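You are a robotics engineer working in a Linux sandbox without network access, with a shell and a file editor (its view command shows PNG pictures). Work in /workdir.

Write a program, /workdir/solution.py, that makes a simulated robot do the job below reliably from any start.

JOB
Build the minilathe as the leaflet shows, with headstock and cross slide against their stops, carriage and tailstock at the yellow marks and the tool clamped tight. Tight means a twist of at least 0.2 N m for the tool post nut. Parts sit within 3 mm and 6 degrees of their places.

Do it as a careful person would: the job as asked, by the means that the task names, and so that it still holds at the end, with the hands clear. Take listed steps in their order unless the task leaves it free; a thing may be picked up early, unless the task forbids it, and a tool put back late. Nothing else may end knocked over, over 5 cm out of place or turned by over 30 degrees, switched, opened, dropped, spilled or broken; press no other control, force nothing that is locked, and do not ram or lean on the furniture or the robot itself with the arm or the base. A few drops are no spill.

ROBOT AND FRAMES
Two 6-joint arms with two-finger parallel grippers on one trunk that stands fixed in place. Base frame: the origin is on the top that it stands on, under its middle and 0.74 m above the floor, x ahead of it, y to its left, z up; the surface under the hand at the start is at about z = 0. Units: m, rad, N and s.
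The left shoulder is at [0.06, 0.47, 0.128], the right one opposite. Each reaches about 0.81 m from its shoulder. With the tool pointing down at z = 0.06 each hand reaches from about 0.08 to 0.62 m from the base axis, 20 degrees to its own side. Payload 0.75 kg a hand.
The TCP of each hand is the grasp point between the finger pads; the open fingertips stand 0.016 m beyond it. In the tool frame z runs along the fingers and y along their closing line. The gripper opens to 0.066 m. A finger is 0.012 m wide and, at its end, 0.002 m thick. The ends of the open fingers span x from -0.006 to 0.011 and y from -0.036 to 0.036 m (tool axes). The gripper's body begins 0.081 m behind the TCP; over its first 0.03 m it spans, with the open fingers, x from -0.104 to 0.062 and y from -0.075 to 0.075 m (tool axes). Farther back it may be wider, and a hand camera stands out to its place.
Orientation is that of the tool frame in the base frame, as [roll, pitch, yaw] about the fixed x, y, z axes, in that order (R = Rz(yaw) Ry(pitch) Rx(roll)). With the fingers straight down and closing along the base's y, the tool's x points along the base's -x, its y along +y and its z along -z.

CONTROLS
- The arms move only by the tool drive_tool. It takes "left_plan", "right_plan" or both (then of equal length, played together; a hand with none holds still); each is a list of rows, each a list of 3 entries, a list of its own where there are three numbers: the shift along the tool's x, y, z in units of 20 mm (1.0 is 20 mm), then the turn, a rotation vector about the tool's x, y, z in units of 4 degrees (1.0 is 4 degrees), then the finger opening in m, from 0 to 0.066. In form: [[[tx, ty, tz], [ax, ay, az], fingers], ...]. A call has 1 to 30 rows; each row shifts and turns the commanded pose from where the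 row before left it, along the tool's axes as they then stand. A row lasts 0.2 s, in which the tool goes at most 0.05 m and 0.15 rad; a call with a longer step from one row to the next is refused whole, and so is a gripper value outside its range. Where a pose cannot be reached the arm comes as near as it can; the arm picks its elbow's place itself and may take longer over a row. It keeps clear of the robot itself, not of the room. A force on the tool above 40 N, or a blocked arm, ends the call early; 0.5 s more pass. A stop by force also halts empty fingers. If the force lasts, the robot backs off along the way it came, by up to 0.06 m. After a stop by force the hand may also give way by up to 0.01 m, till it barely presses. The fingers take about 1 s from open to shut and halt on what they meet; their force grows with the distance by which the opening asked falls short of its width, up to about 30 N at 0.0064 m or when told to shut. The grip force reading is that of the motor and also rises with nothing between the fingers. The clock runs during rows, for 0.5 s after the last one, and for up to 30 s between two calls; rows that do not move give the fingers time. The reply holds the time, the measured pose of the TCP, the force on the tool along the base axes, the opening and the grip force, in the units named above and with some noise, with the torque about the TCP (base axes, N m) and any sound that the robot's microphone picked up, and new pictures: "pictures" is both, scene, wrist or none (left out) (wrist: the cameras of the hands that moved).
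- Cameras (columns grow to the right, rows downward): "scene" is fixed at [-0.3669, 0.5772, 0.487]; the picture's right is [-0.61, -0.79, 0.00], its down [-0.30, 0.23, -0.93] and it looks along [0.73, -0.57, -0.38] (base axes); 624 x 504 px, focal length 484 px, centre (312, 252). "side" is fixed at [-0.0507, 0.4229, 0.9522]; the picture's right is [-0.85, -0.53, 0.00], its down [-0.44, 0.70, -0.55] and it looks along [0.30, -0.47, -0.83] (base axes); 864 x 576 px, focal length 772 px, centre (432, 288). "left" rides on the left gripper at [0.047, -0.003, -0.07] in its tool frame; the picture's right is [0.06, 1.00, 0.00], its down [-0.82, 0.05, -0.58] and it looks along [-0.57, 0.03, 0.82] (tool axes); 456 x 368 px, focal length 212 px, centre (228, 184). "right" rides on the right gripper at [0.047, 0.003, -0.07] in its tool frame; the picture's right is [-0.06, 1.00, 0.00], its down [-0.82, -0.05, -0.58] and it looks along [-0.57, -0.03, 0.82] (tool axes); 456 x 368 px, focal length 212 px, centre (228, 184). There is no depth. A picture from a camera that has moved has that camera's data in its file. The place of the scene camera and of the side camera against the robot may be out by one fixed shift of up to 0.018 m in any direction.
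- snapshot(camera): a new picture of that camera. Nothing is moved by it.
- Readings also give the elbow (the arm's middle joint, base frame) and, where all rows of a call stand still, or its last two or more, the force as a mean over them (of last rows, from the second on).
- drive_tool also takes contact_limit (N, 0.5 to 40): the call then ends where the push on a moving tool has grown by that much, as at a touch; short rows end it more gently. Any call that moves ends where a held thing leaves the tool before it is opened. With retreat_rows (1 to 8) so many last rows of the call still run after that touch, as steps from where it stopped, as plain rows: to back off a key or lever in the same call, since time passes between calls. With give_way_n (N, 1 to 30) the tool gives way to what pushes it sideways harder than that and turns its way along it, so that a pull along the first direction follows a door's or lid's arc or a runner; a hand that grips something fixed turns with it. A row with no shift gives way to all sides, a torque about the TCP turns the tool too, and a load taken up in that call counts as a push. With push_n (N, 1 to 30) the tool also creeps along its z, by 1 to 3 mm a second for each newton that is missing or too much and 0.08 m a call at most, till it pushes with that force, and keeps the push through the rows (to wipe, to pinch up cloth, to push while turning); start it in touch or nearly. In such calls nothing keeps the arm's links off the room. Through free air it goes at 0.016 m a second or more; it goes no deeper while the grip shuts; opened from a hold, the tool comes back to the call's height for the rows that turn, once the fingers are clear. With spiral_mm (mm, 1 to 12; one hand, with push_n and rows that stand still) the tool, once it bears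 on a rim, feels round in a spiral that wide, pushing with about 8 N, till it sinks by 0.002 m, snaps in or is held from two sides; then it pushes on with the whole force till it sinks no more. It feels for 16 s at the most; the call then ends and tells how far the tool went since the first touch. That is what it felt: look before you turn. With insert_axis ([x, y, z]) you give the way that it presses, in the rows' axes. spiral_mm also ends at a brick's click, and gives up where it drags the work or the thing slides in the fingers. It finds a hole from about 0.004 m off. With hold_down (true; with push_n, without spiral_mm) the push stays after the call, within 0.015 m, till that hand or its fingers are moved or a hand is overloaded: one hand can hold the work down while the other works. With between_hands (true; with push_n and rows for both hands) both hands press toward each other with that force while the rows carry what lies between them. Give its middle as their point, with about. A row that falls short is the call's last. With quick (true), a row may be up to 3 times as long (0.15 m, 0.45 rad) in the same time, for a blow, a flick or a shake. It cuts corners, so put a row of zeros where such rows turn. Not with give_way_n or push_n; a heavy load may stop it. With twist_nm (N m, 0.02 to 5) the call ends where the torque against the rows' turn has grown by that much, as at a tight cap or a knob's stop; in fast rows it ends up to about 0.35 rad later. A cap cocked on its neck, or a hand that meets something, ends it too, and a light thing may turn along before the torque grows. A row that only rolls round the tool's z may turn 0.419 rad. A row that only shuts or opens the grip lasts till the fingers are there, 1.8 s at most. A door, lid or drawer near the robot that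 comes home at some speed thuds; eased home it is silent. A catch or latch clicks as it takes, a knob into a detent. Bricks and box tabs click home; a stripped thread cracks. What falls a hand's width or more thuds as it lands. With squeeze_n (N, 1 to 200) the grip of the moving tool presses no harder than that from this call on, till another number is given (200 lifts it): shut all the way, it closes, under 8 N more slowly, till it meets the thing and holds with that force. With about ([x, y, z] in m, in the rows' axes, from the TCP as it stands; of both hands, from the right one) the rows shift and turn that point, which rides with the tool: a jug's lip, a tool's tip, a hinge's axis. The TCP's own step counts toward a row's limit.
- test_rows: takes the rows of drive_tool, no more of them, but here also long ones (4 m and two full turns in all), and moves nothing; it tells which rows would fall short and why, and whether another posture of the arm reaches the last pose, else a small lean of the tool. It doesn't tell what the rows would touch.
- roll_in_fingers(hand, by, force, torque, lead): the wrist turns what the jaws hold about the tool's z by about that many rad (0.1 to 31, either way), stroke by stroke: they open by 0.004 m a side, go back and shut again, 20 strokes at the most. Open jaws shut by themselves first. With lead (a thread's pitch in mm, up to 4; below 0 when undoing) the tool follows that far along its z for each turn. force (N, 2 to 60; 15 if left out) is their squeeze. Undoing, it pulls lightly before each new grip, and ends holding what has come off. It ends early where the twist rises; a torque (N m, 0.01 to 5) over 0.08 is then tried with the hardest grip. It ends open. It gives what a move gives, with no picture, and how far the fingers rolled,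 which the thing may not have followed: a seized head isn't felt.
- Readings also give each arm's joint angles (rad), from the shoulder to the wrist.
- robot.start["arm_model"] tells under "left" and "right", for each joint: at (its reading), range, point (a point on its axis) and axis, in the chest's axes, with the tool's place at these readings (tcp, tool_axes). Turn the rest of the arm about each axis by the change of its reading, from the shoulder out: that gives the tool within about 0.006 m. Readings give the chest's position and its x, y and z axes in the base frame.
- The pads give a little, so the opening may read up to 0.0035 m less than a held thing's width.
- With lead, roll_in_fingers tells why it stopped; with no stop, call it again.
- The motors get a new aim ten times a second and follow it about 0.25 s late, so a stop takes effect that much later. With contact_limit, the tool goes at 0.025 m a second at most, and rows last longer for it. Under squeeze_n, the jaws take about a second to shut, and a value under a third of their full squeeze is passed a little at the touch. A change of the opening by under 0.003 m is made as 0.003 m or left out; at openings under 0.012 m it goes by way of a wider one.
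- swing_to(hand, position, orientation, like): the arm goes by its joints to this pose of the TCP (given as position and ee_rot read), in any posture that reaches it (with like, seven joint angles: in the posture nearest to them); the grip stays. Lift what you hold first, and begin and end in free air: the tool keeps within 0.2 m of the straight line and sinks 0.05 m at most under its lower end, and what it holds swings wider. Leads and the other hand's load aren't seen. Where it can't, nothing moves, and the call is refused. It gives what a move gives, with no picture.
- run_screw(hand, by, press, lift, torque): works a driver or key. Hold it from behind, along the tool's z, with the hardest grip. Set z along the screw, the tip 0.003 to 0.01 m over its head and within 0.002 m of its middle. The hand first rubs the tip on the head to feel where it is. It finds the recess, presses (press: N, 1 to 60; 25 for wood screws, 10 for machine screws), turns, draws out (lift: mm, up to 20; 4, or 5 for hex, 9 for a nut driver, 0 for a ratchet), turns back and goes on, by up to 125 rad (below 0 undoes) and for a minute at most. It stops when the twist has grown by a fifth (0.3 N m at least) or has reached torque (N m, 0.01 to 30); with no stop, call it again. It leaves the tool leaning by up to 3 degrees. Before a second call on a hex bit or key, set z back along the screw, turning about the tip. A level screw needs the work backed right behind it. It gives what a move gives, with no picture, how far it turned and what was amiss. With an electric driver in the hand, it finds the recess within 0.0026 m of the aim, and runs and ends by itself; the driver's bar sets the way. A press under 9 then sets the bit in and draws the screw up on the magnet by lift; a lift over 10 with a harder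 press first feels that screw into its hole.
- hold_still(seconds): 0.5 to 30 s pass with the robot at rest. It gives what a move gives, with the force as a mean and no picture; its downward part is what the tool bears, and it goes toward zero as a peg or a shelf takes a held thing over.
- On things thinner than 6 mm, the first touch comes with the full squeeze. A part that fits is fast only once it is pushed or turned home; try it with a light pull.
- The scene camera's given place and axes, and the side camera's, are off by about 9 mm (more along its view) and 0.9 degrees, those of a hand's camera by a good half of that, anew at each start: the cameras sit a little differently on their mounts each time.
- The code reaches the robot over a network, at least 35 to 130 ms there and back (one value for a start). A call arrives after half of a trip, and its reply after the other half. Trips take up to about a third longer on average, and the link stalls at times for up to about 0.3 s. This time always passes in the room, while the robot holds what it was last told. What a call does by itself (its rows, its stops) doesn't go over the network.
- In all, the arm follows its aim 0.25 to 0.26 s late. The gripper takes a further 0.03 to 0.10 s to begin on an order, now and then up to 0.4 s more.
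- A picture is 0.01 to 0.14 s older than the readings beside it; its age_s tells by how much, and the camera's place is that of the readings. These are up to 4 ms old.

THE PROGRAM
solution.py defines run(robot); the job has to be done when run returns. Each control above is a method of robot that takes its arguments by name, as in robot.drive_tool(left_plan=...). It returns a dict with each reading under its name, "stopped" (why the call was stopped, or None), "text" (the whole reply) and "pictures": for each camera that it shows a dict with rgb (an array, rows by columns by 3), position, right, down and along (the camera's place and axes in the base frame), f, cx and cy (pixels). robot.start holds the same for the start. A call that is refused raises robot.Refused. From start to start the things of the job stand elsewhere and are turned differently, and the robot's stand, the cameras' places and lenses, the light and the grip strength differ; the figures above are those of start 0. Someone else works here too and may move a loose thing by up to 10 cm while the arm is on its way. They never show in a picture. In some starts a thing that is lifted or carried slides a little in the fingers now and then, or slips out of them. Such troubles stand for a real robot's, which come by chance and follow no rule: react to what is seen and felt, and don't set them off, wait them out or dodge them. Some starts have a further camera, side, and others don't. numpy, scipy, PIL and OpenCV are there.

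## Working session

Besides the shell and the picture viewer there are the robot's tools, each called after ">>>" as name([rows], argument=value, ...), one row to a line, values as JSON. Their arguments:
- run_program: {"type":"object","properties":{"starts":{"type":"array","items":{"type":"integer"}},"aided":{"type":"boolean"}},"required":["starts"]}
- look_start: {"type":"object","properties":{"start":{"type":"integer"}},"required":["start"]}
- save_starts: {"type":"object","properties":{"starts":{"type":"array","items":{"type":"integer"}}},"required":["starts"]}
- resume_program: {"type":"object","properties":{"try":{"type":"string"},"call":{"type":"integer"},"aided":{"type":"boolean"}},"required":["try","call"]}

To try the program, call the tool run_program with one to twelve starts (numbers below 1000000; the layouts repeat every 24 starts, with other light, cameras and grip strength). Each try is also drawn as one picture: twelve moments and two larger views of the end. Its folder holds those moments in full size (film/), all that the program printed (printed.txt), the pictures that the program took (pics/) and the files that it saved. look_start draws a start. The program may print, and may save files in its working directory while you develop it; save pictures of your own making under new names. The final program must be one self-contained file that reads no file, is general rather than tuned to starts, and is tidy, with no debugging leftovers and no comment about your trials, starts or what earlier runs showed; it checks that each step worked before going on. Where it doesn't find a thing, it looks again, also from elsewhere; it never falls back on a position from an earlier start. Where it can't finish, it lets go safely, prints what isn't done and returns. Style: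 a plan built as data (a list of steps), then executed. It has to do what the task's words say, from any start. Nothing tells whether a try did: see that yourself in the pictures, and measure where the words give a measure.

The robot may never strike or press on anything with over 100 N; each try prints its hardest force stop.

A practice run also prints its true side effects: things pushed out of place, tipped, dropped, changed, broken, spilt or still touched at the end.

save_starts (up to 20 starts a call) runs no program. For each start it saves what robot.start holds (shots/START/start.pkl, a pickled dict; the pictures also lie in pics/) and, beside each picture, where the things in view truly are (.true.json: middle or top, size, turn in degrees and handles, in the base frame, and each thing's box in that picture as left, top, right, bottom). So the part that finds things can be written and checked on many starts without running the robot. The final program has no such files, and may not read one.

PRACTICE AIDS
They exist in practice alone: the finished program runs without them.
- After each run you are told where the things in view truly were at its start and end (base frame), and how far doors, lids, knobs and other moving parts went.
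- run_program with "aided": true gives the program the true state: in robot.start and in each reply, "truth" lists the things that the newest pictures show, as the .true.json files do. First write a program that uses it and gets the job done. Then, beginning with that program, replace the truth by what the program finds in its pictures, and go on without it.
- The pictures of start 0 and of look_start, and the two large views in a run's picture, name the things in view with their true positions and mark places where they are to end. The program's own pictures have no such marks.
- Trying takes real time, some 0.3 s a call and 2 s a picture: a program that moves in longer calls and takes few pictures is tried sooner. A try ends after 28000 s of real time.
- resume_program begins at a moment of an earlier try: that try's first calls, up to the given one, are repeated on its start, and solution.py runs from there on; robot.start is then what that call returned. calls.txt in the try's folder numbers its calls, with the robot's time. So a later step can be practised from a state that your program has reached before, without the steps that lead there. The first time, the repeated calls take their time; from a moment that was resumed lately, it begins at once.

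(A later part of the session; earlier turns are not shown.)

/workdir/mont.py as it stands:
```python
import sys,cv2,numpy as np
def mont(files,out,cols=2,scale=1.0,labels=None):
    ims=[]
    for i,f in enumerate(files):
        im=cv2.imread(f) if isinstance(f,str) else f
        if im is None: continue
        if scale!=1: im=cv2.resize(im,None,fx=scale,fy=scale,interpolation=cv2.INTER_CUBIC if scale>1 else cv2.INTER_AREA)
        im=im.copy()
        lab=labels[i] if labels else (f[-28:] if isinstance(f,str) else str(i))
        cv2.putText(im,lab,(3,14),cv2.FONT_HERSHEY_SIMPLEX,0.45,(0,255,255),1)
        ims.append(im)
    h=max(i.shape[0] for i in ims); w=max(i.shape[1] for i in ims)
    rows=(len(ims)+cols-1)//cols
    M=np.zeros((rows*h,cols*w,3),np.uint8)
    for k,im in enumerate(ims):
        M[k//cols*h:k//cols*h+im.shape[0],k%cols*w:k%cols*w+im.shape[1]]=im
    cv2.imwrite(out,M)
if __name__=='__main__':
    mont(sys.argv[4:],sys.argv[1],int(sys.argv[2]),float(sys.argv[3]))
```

```bash
cd /workdir && cat src/k_build.py src/l_job.py devrun.py
```

```text
from src.j_rig import *  # dev


# ---------------------------------------------------------------- handling parts

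HOVER, CAPTURE, GREATEST_DRAG = 0.4, 0.45, 14
NUT_TORQUE, NUT_PITCH = 0.35, 1.0
WIGGLE = np.array([(np.cos(angle), np.sin(angle)) for angle in np.arange(7) * 60 * DEG] + [(0, 0)])
DISC = np.array([spot for spot in 4 * even_points(260) - 2 if norm(spot) < 2])


class Lost(Trouble):
    """A thing isn't seen where it should be."""

    def __init__(self, thing):
        super().__init__(f"the {thing.name} isn't where it was")
        self.thing = thing


class Hands(Rig):
    """Takes, carries, sets down and mounts parts, by short moves with a look after each."""

    def expect(self, *things):
        """Makes sure that the last picture doesn't speak against some things' poses."""
        for thing in things:
            if self.doubt(thing, 0.45) > 4:
                self.note("  lost", thing.name, self.s(thing))  # dev
                raise Lost(thing)

    def stir(self, thing, share):
        """Allows for a touch having moved a thing and all that carries it."""
        for link in thing.chain:
            self.world.loosen(link, share / 4 if link.name == "bed" else share)

    def take(self, move, part):
        """Grips a part, watching it on the way there."""
        arm, grip = move.arm, move.grip
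        self.world.put(part, move.source.path[-1], part.play, part.carrier)

        def hand(back):
            return part.T @ grip.T @ shift(0, 0, -back)

        arm.fingers = min(grip.width + 2 * move.source.gap, OPEN)
        self.tag = "take " + part.name  # dev
        self.go(arm, arm.solve(hand(STAND_OFF)))
        self.expect(part)
        self.note("  standoff", arm.name, gap(hand(STAND_OFF), arm.tool()) / six(1, 1), self.s(part))  # dev
        try:
            for back in (22, 9, 3, 0, 0, 0):
                self.stir(part, 0.1)
                self.shift_to(arm, hand(back))
                self.expect(part)
                off = gap(np.eye(4), inv(hand(back)) @ arm.tool())
                if back == 0 and norm(off[:3]) < 1.0:
                    break
            if norm(off[:3]) > 3.5:
                raise Trouble(f"the fingers don't get round the {part.name}")
            self.set_fingers(arm, 0)
            self.note("  gripped", off / six(1, 1), self.s(part), "width", round(arm.width, 1), grip.width)  # dev
            if not -3.5 < arm.width - grip.width < 2:
                self.set_fingers(arm, grip.width + 2 * move.source.gap)
                raise Lost(part)
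        except Trouble:
            self.shift_to(arm, arm.tool() @ shift(0, 0, -STAND_OFF))
            raise
        held = stepped(grip.T, gap(np.eye(4), inv(grip.T) @ inv(part.T) @ arm.tool()) * (1, 0, 1, 0, 1, 0))
        self.world.put(part, arm.tool() @ inv(held), play_in_hand(held), arm)

    def carry(self, arm, T, **options):
        """Moves the held part straight to a nearby pose."""
        part = self.held(arm)
        self.shift_to(arm, T @ inv(arm.eye() @ part.local), **options)
        self.expect(part)

    def lift(self, arm):
        part = self.held(arm)
        start, arm.load, trim = part.T, WEIGHTS.get(part.name, 0.3), arm.trim
        for height in (LIFT / 3, LIFT):
            self.world.loosen(part, 0.7)
            self.carry(arm, moved(start, height * Z), learn=0.4 * (height == LIFT))
        self.note("  lifted", gap(moved(start, height * Z), part.T) / six(1, 1), self.s(part), "trim", (arm.trim - trim) / DEG)  # dev

    def bring(self, arm, T):
        """Takes the held part round the things to a pose."""
        part = self.held(arm)
        before = part.local  # dev
        self.world.loosen(part, 0.3)
        self.go(arm, arm.solve(T @ inv(arm.eye() @ part.local)))
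        self.expect(part)
        self.note("  brought", gap(T, part.T) / six(1, 1), self.s(part), "slip", gap(before, part.local) / six(1, 1))  # dev

    def let_go(self, arm, T, part_play, carrier=None):
        """Releases the held part, which is to stay at a pose, draws the hand back and sees that it has."""
        part, width = self.held(arm), arm.width
        arm.load = 0
        self.drive(arm, [arm.q], look=False, learn=0)
        self.world.put(part, T, part_play, carrier)
        postures = arm.solve(arm.tool() @ pose(np.outer((0, 0.3, 0.6, 1), -STAND_OFF * Z)))
        gaps = [gap for gap in (8, 5) if arm_room(arm, postures, min(width + 2 * gap, OPEN), self.obstacles(part)).min() > 2]
        self.set_fingers(arm, width + 2 * max(gaps + [RELEASE_GAP]))
        self.draw_back(arm, part)

    def draw_back(self, arm, part):
        start = arm.tool()
        for back in (12, STAND_OFF):
            self.stir(part, 0.4)
            self.shift_to(arm, start @ shift(0, 0, -back))
        self.expect(part)

    def set_down(self, move):
        arm, rest = move.arm, move.target.path[-1]
        part = self.held(arm)
        self.tag = "set down " + part.name  # dev
        self.bring(arm, move.target.path[0])
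        for height in (14, 5):
            self.carry(arm, moved(rest, height * Z))
        for _ in range(4):
            before = part.T[2, 3]
            self.carry(arm, moved(rest, (before - rest[2, 3] - 2.5) * Z), learn=0)
            if part.T[2, 3] > before - 1 or part.T[2, 3] < rest[2, 3] - 2:
                break
        self.note("  down", gap(rest, part.T) / six(1, 1))  # dev
        self.let_go(arm, part.T, LYING)
        self.note("  lies", gap(rest, part.T) / six(1, 1), self.s(part))  # dev

    def line_up(self, arm, step, onto):
        """Brings the held part along the step's approach to just before the opening."""
        part, hover = self.held(arm), HOVER * Z * step.slides
        stages = [(LINE_UP, 1)] * 2 * (step.approach[2] < LIFT) + [(LINE_UP, 0.35), (LINE_UP, 0)] + [(2, 0)] * 3
        for short, share in stages:
            self.carry(arm, moved(step.pose_at(part, onto, step.depth + short), hover + share * onto.T[:3, :3] @ step.approach))
            self.expect(onto)
            now, aside, angle = step.errors(part, onto)
            self.note("    line", round(now - step.depth, 1), aside - hover, round(angle / DEG, 1), self.s(part, onto))  # dev
            if short < LINE_UP and norm(aside - hover) < 0.7 and angle < 1 * DEG:
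                break

    def push_in(self, arm, step, onto, end):
        """Moves the held part along its way till it's a distance short of its seat. Returns whether it got there.

        Each time that it's blocked before the opening, the opening is sought where it's then likeliest to be. Once it's
        in, it steers what it's mounted on back to its place.
        """
        part, stalls, origin = self.held(arm), 0, onto.T
        way = origin[:3, :3] @ step.way
        across = np.linalg.svd(way[None])[2][1:]
        bias = HOVER * Z * step.slides
        guesses, odds = bias + DISC @ across, np.exp(-norm(DISC) / 0.45)
        firm = step.backed and step.kind != "mark" and end == 0
        while norm(gap(origin, onto.T)[:3]) < GREATEST_DRAG:
            short = step.errors(part, onto)[0]
            inside = step.depth - short
            home = way_home(onto) * (inside > 3 and end < step.depth)
            left = short - end + firm * max(home @ way - 0.4, 0)
            if abs(left) < (6 if end > 20 else 0.4 if firm else 0.7) + 0.7 * (stalls > 0):
                return True
            if stalls > (3 if inside > 2 else 8):
                break
            stride = max(min(left + 0.8 * firm, 2.5 if stalls else max(1.5 - inside, 1.5) if inside < 2 else 1 + 2 * inside, 40), -12)
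            tool = moved(step.pose_at(part, onto, short - stride), bias + np.clip(across @ home, -2, 2) @ across) @ inv(arm.eye() @ part.local)
            before = apply(part.T, step.lead)
            self.stir(onto, 0.3)
            self.world.loosen(part, 0.15)
            if stalls:
                postures = arm.solve(moved(tool, 0.7 * WIGGLE @ across - np.outer(np.linspace(stride, 0, len(WIGGLE)) * 0.6, way)))
                push = way * np.sign(stride) * min(stalls, 4) * step.backed
                self.drive(arm, postures, learn=0, push=push, about=apply(inv(tool) @ part.T, step.lead))
            else:
                self.shift_to(arm, tool, learn=0)
            self.expect(part, onto)
            now, aside, angle = step.errors(part, onto)
            gain = (apply(part.T, step.lead) - before) @ way if firm and now < 1.5 else short - now
            stalls = stalls + 1 if gain / stride < 0.3 and now < step.depth + 1.5 else 0
            if now < step.depth - 2:
                bias = 0.6 * bias + 0.4 * aside
            elif stalls:
                odds = odds * (1 - 0.8 * np.exp(-0.5 * (norm(guesses - aside) / CAPTURE) ** 2))
                bias = guesses[(np.exp(-0.5 * (norm(guesses[:, None] - guesses) / CAPTURE) ** 2) @ odds).argmax()]
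            self.note("    push", round(stride, 1), "->", round(now, 1), aside, round(angle / DEG, 1), stalls, "bias", bias, "onto", gap(origin, onto.T)[:3], self.s(part, onto))  # dev
        return False

    def mount(self, move, step, onto):
        """Puts the held part onto its seat, or as far toward it as the move goes."""
        arm, part = move.arm, self.held(move.arm)
        end = step.depth - 2.5 if step.kind == "screw" else move.target.short
        self.tag = "mount " + part.name  # dev
        if not step.has_entered(part, onto):
            self.bring(arm, move.target.path[0])
            self.expect(onto)
            self.line_up(arm, step, onto)
        if not self.push_in(arm, step, onto, end) and not step.has_entered(part, onto, step.hold):
            self.push_in(arm, step, onto, step.depth + LINE_UP)
            self.carry(arm, moved(part.T, onto.T[:3, :3] @ step.approach))
            raise Trouble(f"the {part.name} doesn't go in")
        if step.kind == "screw":
            self.screw(arm, step, onto)
        else:
            self.let_go(arm, step.pose_at(part, onto, step.errors(part, onto)[0]), step.play, onto)
        now, aside, angle = step.errors(part, onto)  # dev
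        self.note("  released", round(now, 1), aside, round(angle / DEG, 1), self.s(part))  # dev

    def screw(self, arm, step, onto):
        """Turns the held nut down till it's tight."""
        nut = self.held(arm)
        for _ in range(4):
            reply = self.robot.roll_in_fingers(hand=arm.name, by=31, force=20, torque=NUT_TORQUE, lead=NUT_PITCH)
            self.time, self.calls = reply["time"], self.calls + 1  # dev
            self.note("  roll", {k: v for k, v in reply.items() if k not in ("text", "pictures", "truth") and not k.startswith(("left", "right", "chest"))}, reply["text"][-500:])  # dev
            arm.read(reply)
            if reply["stopped"]:
                break
        self.tight = True
        arm.aim, arm.anchored, arm.fingers, arm.load = arm.q, False, min(arm.width, OPEN), 0
        self.world.put(nut, step.pose_at(nut, onto), step.play, onto)
        self.draw_back(arm, nut)
from src.k_build import *  # dev


# ---------------------------------------------------------------- the job

# How near its seat a part has to be: the first figure, and each next one after a further try to do better.
PLACED_WITHIN, PLACED_ANGLE = (1.3, 1.7, 2.1, 2.4), 4 * DEG
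TRIES = 9


class Builder(Hands):
    """Works through the plan, each time from how things are seen to stand."""

    def __init__(self, robot):
        super().__init__(robot)
        self.parts, self.corrections, self.tight = {}, dict.fromkeys(PLAN, 0), False

    def named(self, name):
        return next(thing for thing in self.world.things if thing.name == name)

    def part_for(self, step):
        """The thing that a step mounts; it's looked for again if it hasn't been found yet."""
        if step not in self.parts:
            free = [thing for thing in self.world.things if thing.name == step.part and thing not in self.parts.values()]
            free = free or self.find([step.part], self.survey(self.arms, RANDOM.uniform(-12, 4)))
            if not free:
                raise Trouble(f"no {step.part} is to be seen")
            self.parts[step] = min(free, key=lambda thing: norm(thing.middle - apply(self.named(step.onto).T, step.seat[:3, 3])))
        return self.parts[step]

    def is_done(self, step):
        part = self.parts.get(step)
        if not part or getattr(part.carrier, "name", None) != step.onto:
            return False
        short, aside, angle = step.errors(part, part.carrier)
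        within = PLACED_WITHIN[min(self.corrections[step], len(PLACED_WITHIN) - 1)]
        return abs(short) < within and norm(aside) < PLACED_WITHIN[-1] and angle < PLACED_ANGLE and (self.tight or step.kind != "screw")

    def inspect(self, step):
        """Measures afresh how far a mounted part is from its seat."""
        part = self.parts[step]
        self.tag = "inspect " + part.name  # dev
        before = step.errors(part, part.carrier)  # dev
        self.world.put(part, step.pose_at(part, part.carrier, step.errors(part, part.carrier)[0]), step.play, part.carrier)
        self.views(part.middle, 45 + part.shape.radius, 2)
        self.note("  inspected", part.name, *(f"{a:.1f} {b} {c / DEG:.1f}" for a, b, c in (before, step.errors(part, part.carrier))), self.s(part))  # dev
        self.expect(part)

    def find_again(self, thing):
        """Looks for a lost thing where it was, then round about, then on the whole table."""
        spot = thing.middle
        thing.rough, thing.carrier, thing.local = True, None, thing.T
        pictures = self.views(spot, 40 + thing.shape.radius, 3)
        find = improve(Search(pictures, self.obstacles(thing)), thing.name, thing.T @ pose(thing.shape.body), list(range(len(pictures))))
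        self.note("  again", thing.name, round(find.evidence), round(find.support, 2), gap(thing.T, find.thing.T) / six(1, 1))  # dev
        found = [find.thing] if find.support > FAIR_SUPPORT and find.evidence > LEAST_EVIDENCE else []
        if not found:
            wider = self.views(spot * (1, 1, 0), 210, 4)
            self.world.things.remove(thing)
            found = (self.find([thing.name], pictures + wider, spot)
                     or self.find([thing.name], self.survey(self.arms, RANDOM.uniform(-12, 4))))
            self.world.things = [other for other in self.world.things if other not in found]
        thing.rough = False
        if found:
            self.world.put(thing, found[0].T, LYING)
        else:
            self.parts = {step: part for step, part in self.parts.items() if part is not thing}

    def choose(self, step, part, onto):
        """The next move for a step, with the grip that the part is held in, if it is."""
        arm = part.carrier if isinstance(part.carrier, Arm) else None
        if step.has_entered(part, onto):
            sources = [Place(part.T[None] @ twin, PICK_GAP, 0, "slot") for twin in symmetries(part.name)]
            targets = seat_places(step, onto, step.errors(part, onto)[0])
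        else:
            sources = [Place(from_above(part.T @ twin), PICK_GAP) for twin in symmetries(part.name, flips=True)]
            targets = seat_places(step, onto)
        holding = arm and (arm, Grip(inv(part.T) @ arm.tool(), arm.width))
        move = plan_move(self.arms, part, sources, targets, self.obstacles(part), self.picture, holding)
        if not move:
            raise Trouble(f"the {part.name} can't be reached")
        self.note(" plan", part.name, move.arm.name, "cost", round(move.cost, 1), move.target.kind, move.target.short, "w", round(move.grip.width), "tilt", *(round(np.degrees(np.arccos(-(p.path[-1] @ move.grip.T)[2, 2]))) for p in (move.source, move.target)))  # dev
        return move

    def advance(self, step):
        """Brings a step's part one move nearer to its seat."""
        part, onto = self.part_for(step), self.named(step.onto)
        if part.carrier is onto and step.errors(part, onto)[0] < 4:
            self.inspect(step)
            if self.is_done(step):
                return
            self.corrections[step] += 1
        if not isinstance(part.carrier, Arm):
            move = self.choose(step, part, onto)
            self.take(move, part)
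            if move.source.kind != "slot":
                self.lift(move.arm)
        move = self.choose(step, part, onto)
        self.set_down(move) if move.target.kind == "rest" else self.mount(move, step, onto)

    def recover(self, trouble):
        """Finds again what has left the fingers or isn't where it was."""
        for arm in self.arms:
            part = self.held(arm)
            if part and arm.width < 3:
                arm.load = 0
                self.world.put(part, moved(part.T, -(part.middle[2] - 15) * Z), LYING)
                self.find_again(part)
        if isinstance(trouble, Lost) and trouble.thing.name in PINCHES and not any(map(self.held, self.arms)):
            self.find_again(trouble.thing)

    def next_step(self):
        """The step whose part is in a hand, or else the first one that isn't done."""
        held = [step for step, part in self.parts.items() if isinstance(part.carrier, Arm)]
        return next(iter(held + [step for step in PLAN if not self.is_done(step)]), None)

    def build(self):
        """Does the next step again and again, till all are done or one has failed too often."""
        tries, trouble = dict.fromkeys(PLAN, 0), None
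        while max(tries.values()) < TRIES:
            step = self.next_step()
            try:
                self.recover(trouble)
                trouble, step = None, self.next_step()
                if not step:
                    break
                self.checkpoint(step)  # dev
                self.advance(step)
            except Trouble as error:
                print(f"{step.part}: {error}")
                trouble = error
                if sum(tries.values()) > DEV_TRIES: break  # dev
            tries[step] += 1
        return [step for step in PLAN if not self.is_done(step)]

import glob, traceback, os
DEV_TRIES=24
_note=Rig.note
def _checkpoint(self,step):
    state={k:v for k,v in self.__dict__.items() if k not in('robot','log','parts','corrections')}
    state['parts']={PLAN.index(s):p for s,p in self.parts.items()}
    class P(pickle.Pickler):
        def persistent_id(self,o):
            if isinstance(o,Shape):
                return next((k for k,v in SHAPES.items() if v is o),None) or {id(ROOM):'ROOM',id(TRUNK):'TRUNK',id(ARM_FOOT):'ARM_FOOT'}[id(o)]
            if isinstance(o,type) and o.__name__ in('Arm','Thing','World','HandPicture'): return 'class '+o.__name__
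    with open(f'ck{self.calls}.pkl','wb') as f: P(f).dump(state)
    self.note('STEP',step.part)
    _save(self)
def _save(self):
    with open('log.pkl','ab') as f:
        for n,e in enumerate(self.log):
            if e: pickle.dump(dict(e,n=n,white={a.name:getattr(a,'white',None) for a in self.arms}),f); self.log[n]=None
Builder.checkpoint=_checkpoint
def load_checkpoint(rig,f):
    class U(pickle.Unpickler):
        def persistent_load(self,k): return SHAPES[k] if k in SHAPES else globals()[k.replace('class ','')]
    state=U(open(f,'rb')).load()
    state['parts']={PLAN[i]:p for i,p in state['parts'].items()}
    rig.__dict__.update(state)
def run(robot):
    rig=Builder(robot)
    pickle.dump({k:v for k,v in robot.start.items() if k!='pictures'},open('start.pkl','wb'))
    try:
        if robot.start['time']>1: load_checkpoint(rig,open('/workdir/resume.txt').read().strip())
        else: rig.explore()
        left=rig.build()
        rig.note('LEFT',[s.part for s in left])
        for s,p in rig.parts.items():
            short,aside,angle=s.errors(p,rig.named(s.onto)); print(s.part,round(short,1),aside,round(angle/DEG,1))
    except Exception: traceback.print_exc()
    _save(rig)
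    rig.note('cpu',time.process_time())
```

```bash
cd /workdir && OMP_NUM_THREADS=1 python3 lv.py 021_start0 1 2 3 4 5 6 7 8 9 10 11 12 -c 4 -S 1 && cat runs/021_start0/calls.txt | sed -n '325,345p' | cut -c1-200
```

```text
325 794.9 s drive_tool
326 802.0 s drive_tool
327 803.4 s drive_tool
328 811.4 s drive_tool
329 812.3 s drive_tool
330 813.7 s drive_tool
331 815.0 s drive_tool
332 816.1 s drive_tool
333 817.2 s drive_tool
334 819.0 s drive_tool
335 820.0 s drive_tool
336 821.2 s drive_tool
337 822.2 s drive_tool
338 823.4 s drive_tool
339 825.0 s drive_tool
340 832.5 s drive_tool
341 836.8 s drive_tool
342 840.9 s drive_tool
343 849.8 s drive_tool
344 851.0 s drive_tool
345 858.0 s drive_tool
```

View /workdir/v/a.png

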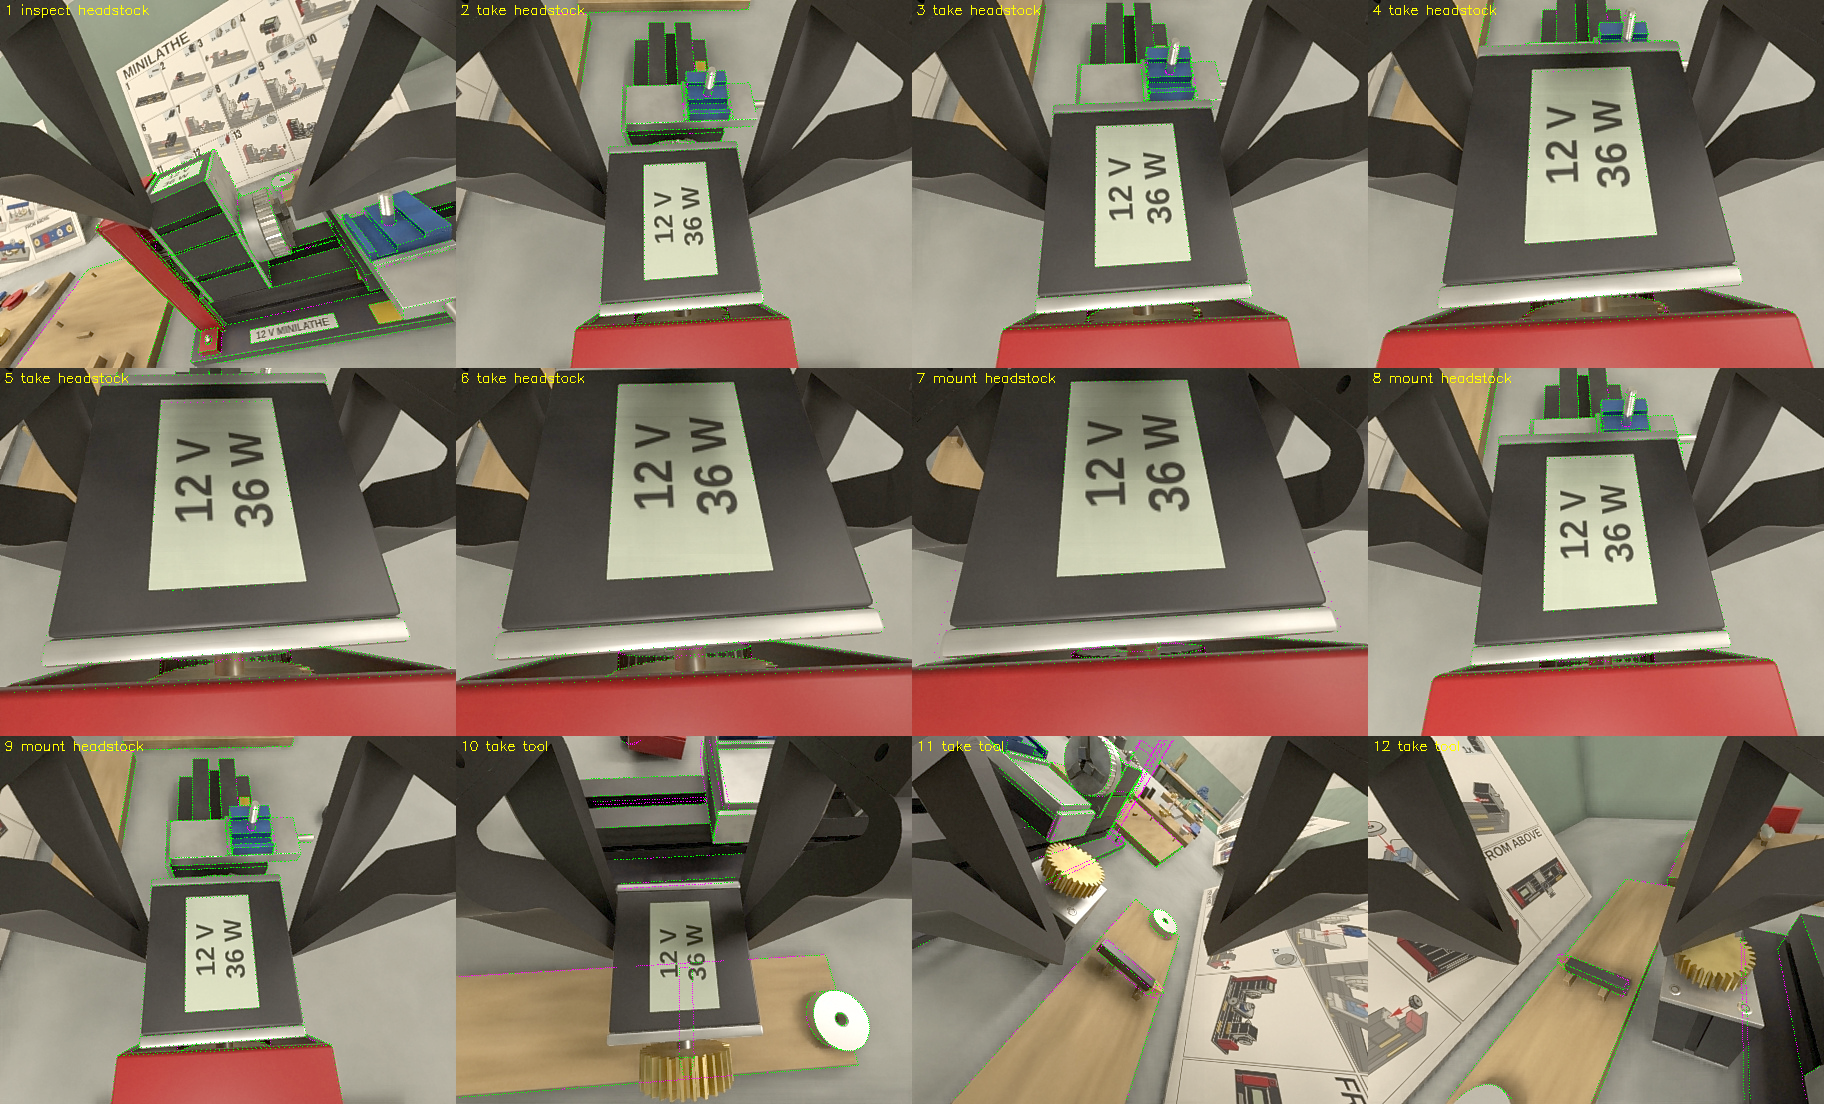

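```bash
cd /workdir && OMP_NUM_THREADS=1 python3 lv.py 021_start0 89 90 90r 91 91r 92 93 94 95r -c 3 -S 1.4 && cat lv.py
```

```text
# log viewer: lv.py RUN n n n ... [-S scale] [-c cols] [-z zoom] [-raw]
import sys,pickle
from src.j_rig import *
from mont import mont
np.set_printoptions(precision=2,suppress=True,linewidth=170)
def entries(run):
    L={}
    with open(f'runs/{run}/log.pkl','rb') as f:
        while True:
            try: e=pickle.load(f)
            except EOFError: return L
            L[e['n']]=e
def arm_of(run,e):
    a=Arm(e['arm'],pickle.load(open(f'runs/{run}/start.pkl','rb')));a.calibration,a.mount,a.q,a.width=e['calibration'],e['mount'],e['q'],e['width'];a.white=e['white'][e['arm']];return a
def picture(run,e):
    a=arm_of(run,e)
    p=HandPicture(a,dict(rgb=cv2.imdecode(e['jpg'],1),f=e['f'],cx=228,cy=184,right=X,down=Y,along=Z,position=X));p.T=e['T'];p.mask_fingers();return p
def things(e):
    return [Thing(n,SHAPES[n],T) for n,T,c,s in e['things'] if n in SHAPES]
def draw(p,things,S=2,zoom=1,raw=False,centre=(228,184)):
    im=cv2.resize((255*(p.rgb[...,::-1]/255)**0.65).astype(np.uint8),None,fx=S,fy=S,interpolation=cv2.INTER_CUBIC)
    vis=[t for t in things if p.may_show(t)]
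    for t in ([] if raw else vis):
        if t.name=='leaflet': continue
        e=Edges(p,t,vis,3,spacing=2)
        if not len(e): continue
        d,w=e.match(e.now()[1],0.7)
        for u,ww in zip(e.pixels,w/e.trust): cv2.circle(im,tuple(np.rint((u+0.5)*S-0.5).astype(int).tolist()),int(S>2.5),(0,255,0) if ww>0.35 else (255,0,255),-1)
    h,w=(np.array(im.shape[:2])/zoom/2).astype(int);cx,cy=(np.array(centre)*S).astype(int);cx=int(np.clip(cx,w,im.shape[1]-w));cy=int(np.clip(cy,h,im.shape[0]-h))
    return im[cy-h:cy+h,cx-w:cx+w][::-1,::-1].copy()
def sheet(ims,cols,out='v/a.png'):
    ims=ims+[0*ims[0]]*(-len(ims)%cols)
    cv2.imwrite(out,np.vstack([np.hstack(ims[i:i+cols]) for i in range(0,len(ims),cols)]))
if __name__=='__main__':
    a=sys.argv[2:];opt=lambda k,d:(float(a.pop(a.index(k)+1)),a.remove(k))[0] if k in a else d
    S,cols,zoom=opt('-S',1.5),int(opt('-c',2)),opt('-z',1);cy=opt('-y',184)
    run=sys.argv[1];L=entries(run);ims=[]
    for n in a:
        e=L[int(n.rstrip('r'))-1];im=draw(picture(run,e),things(e),S,zoom,n.endswith('r'),(228,cy));cv2.putText(im,f"{n} {e['tag']}",(4,14),0,.45,(0,255,255));ims.append(im)
    sheet(ims,cols)
```

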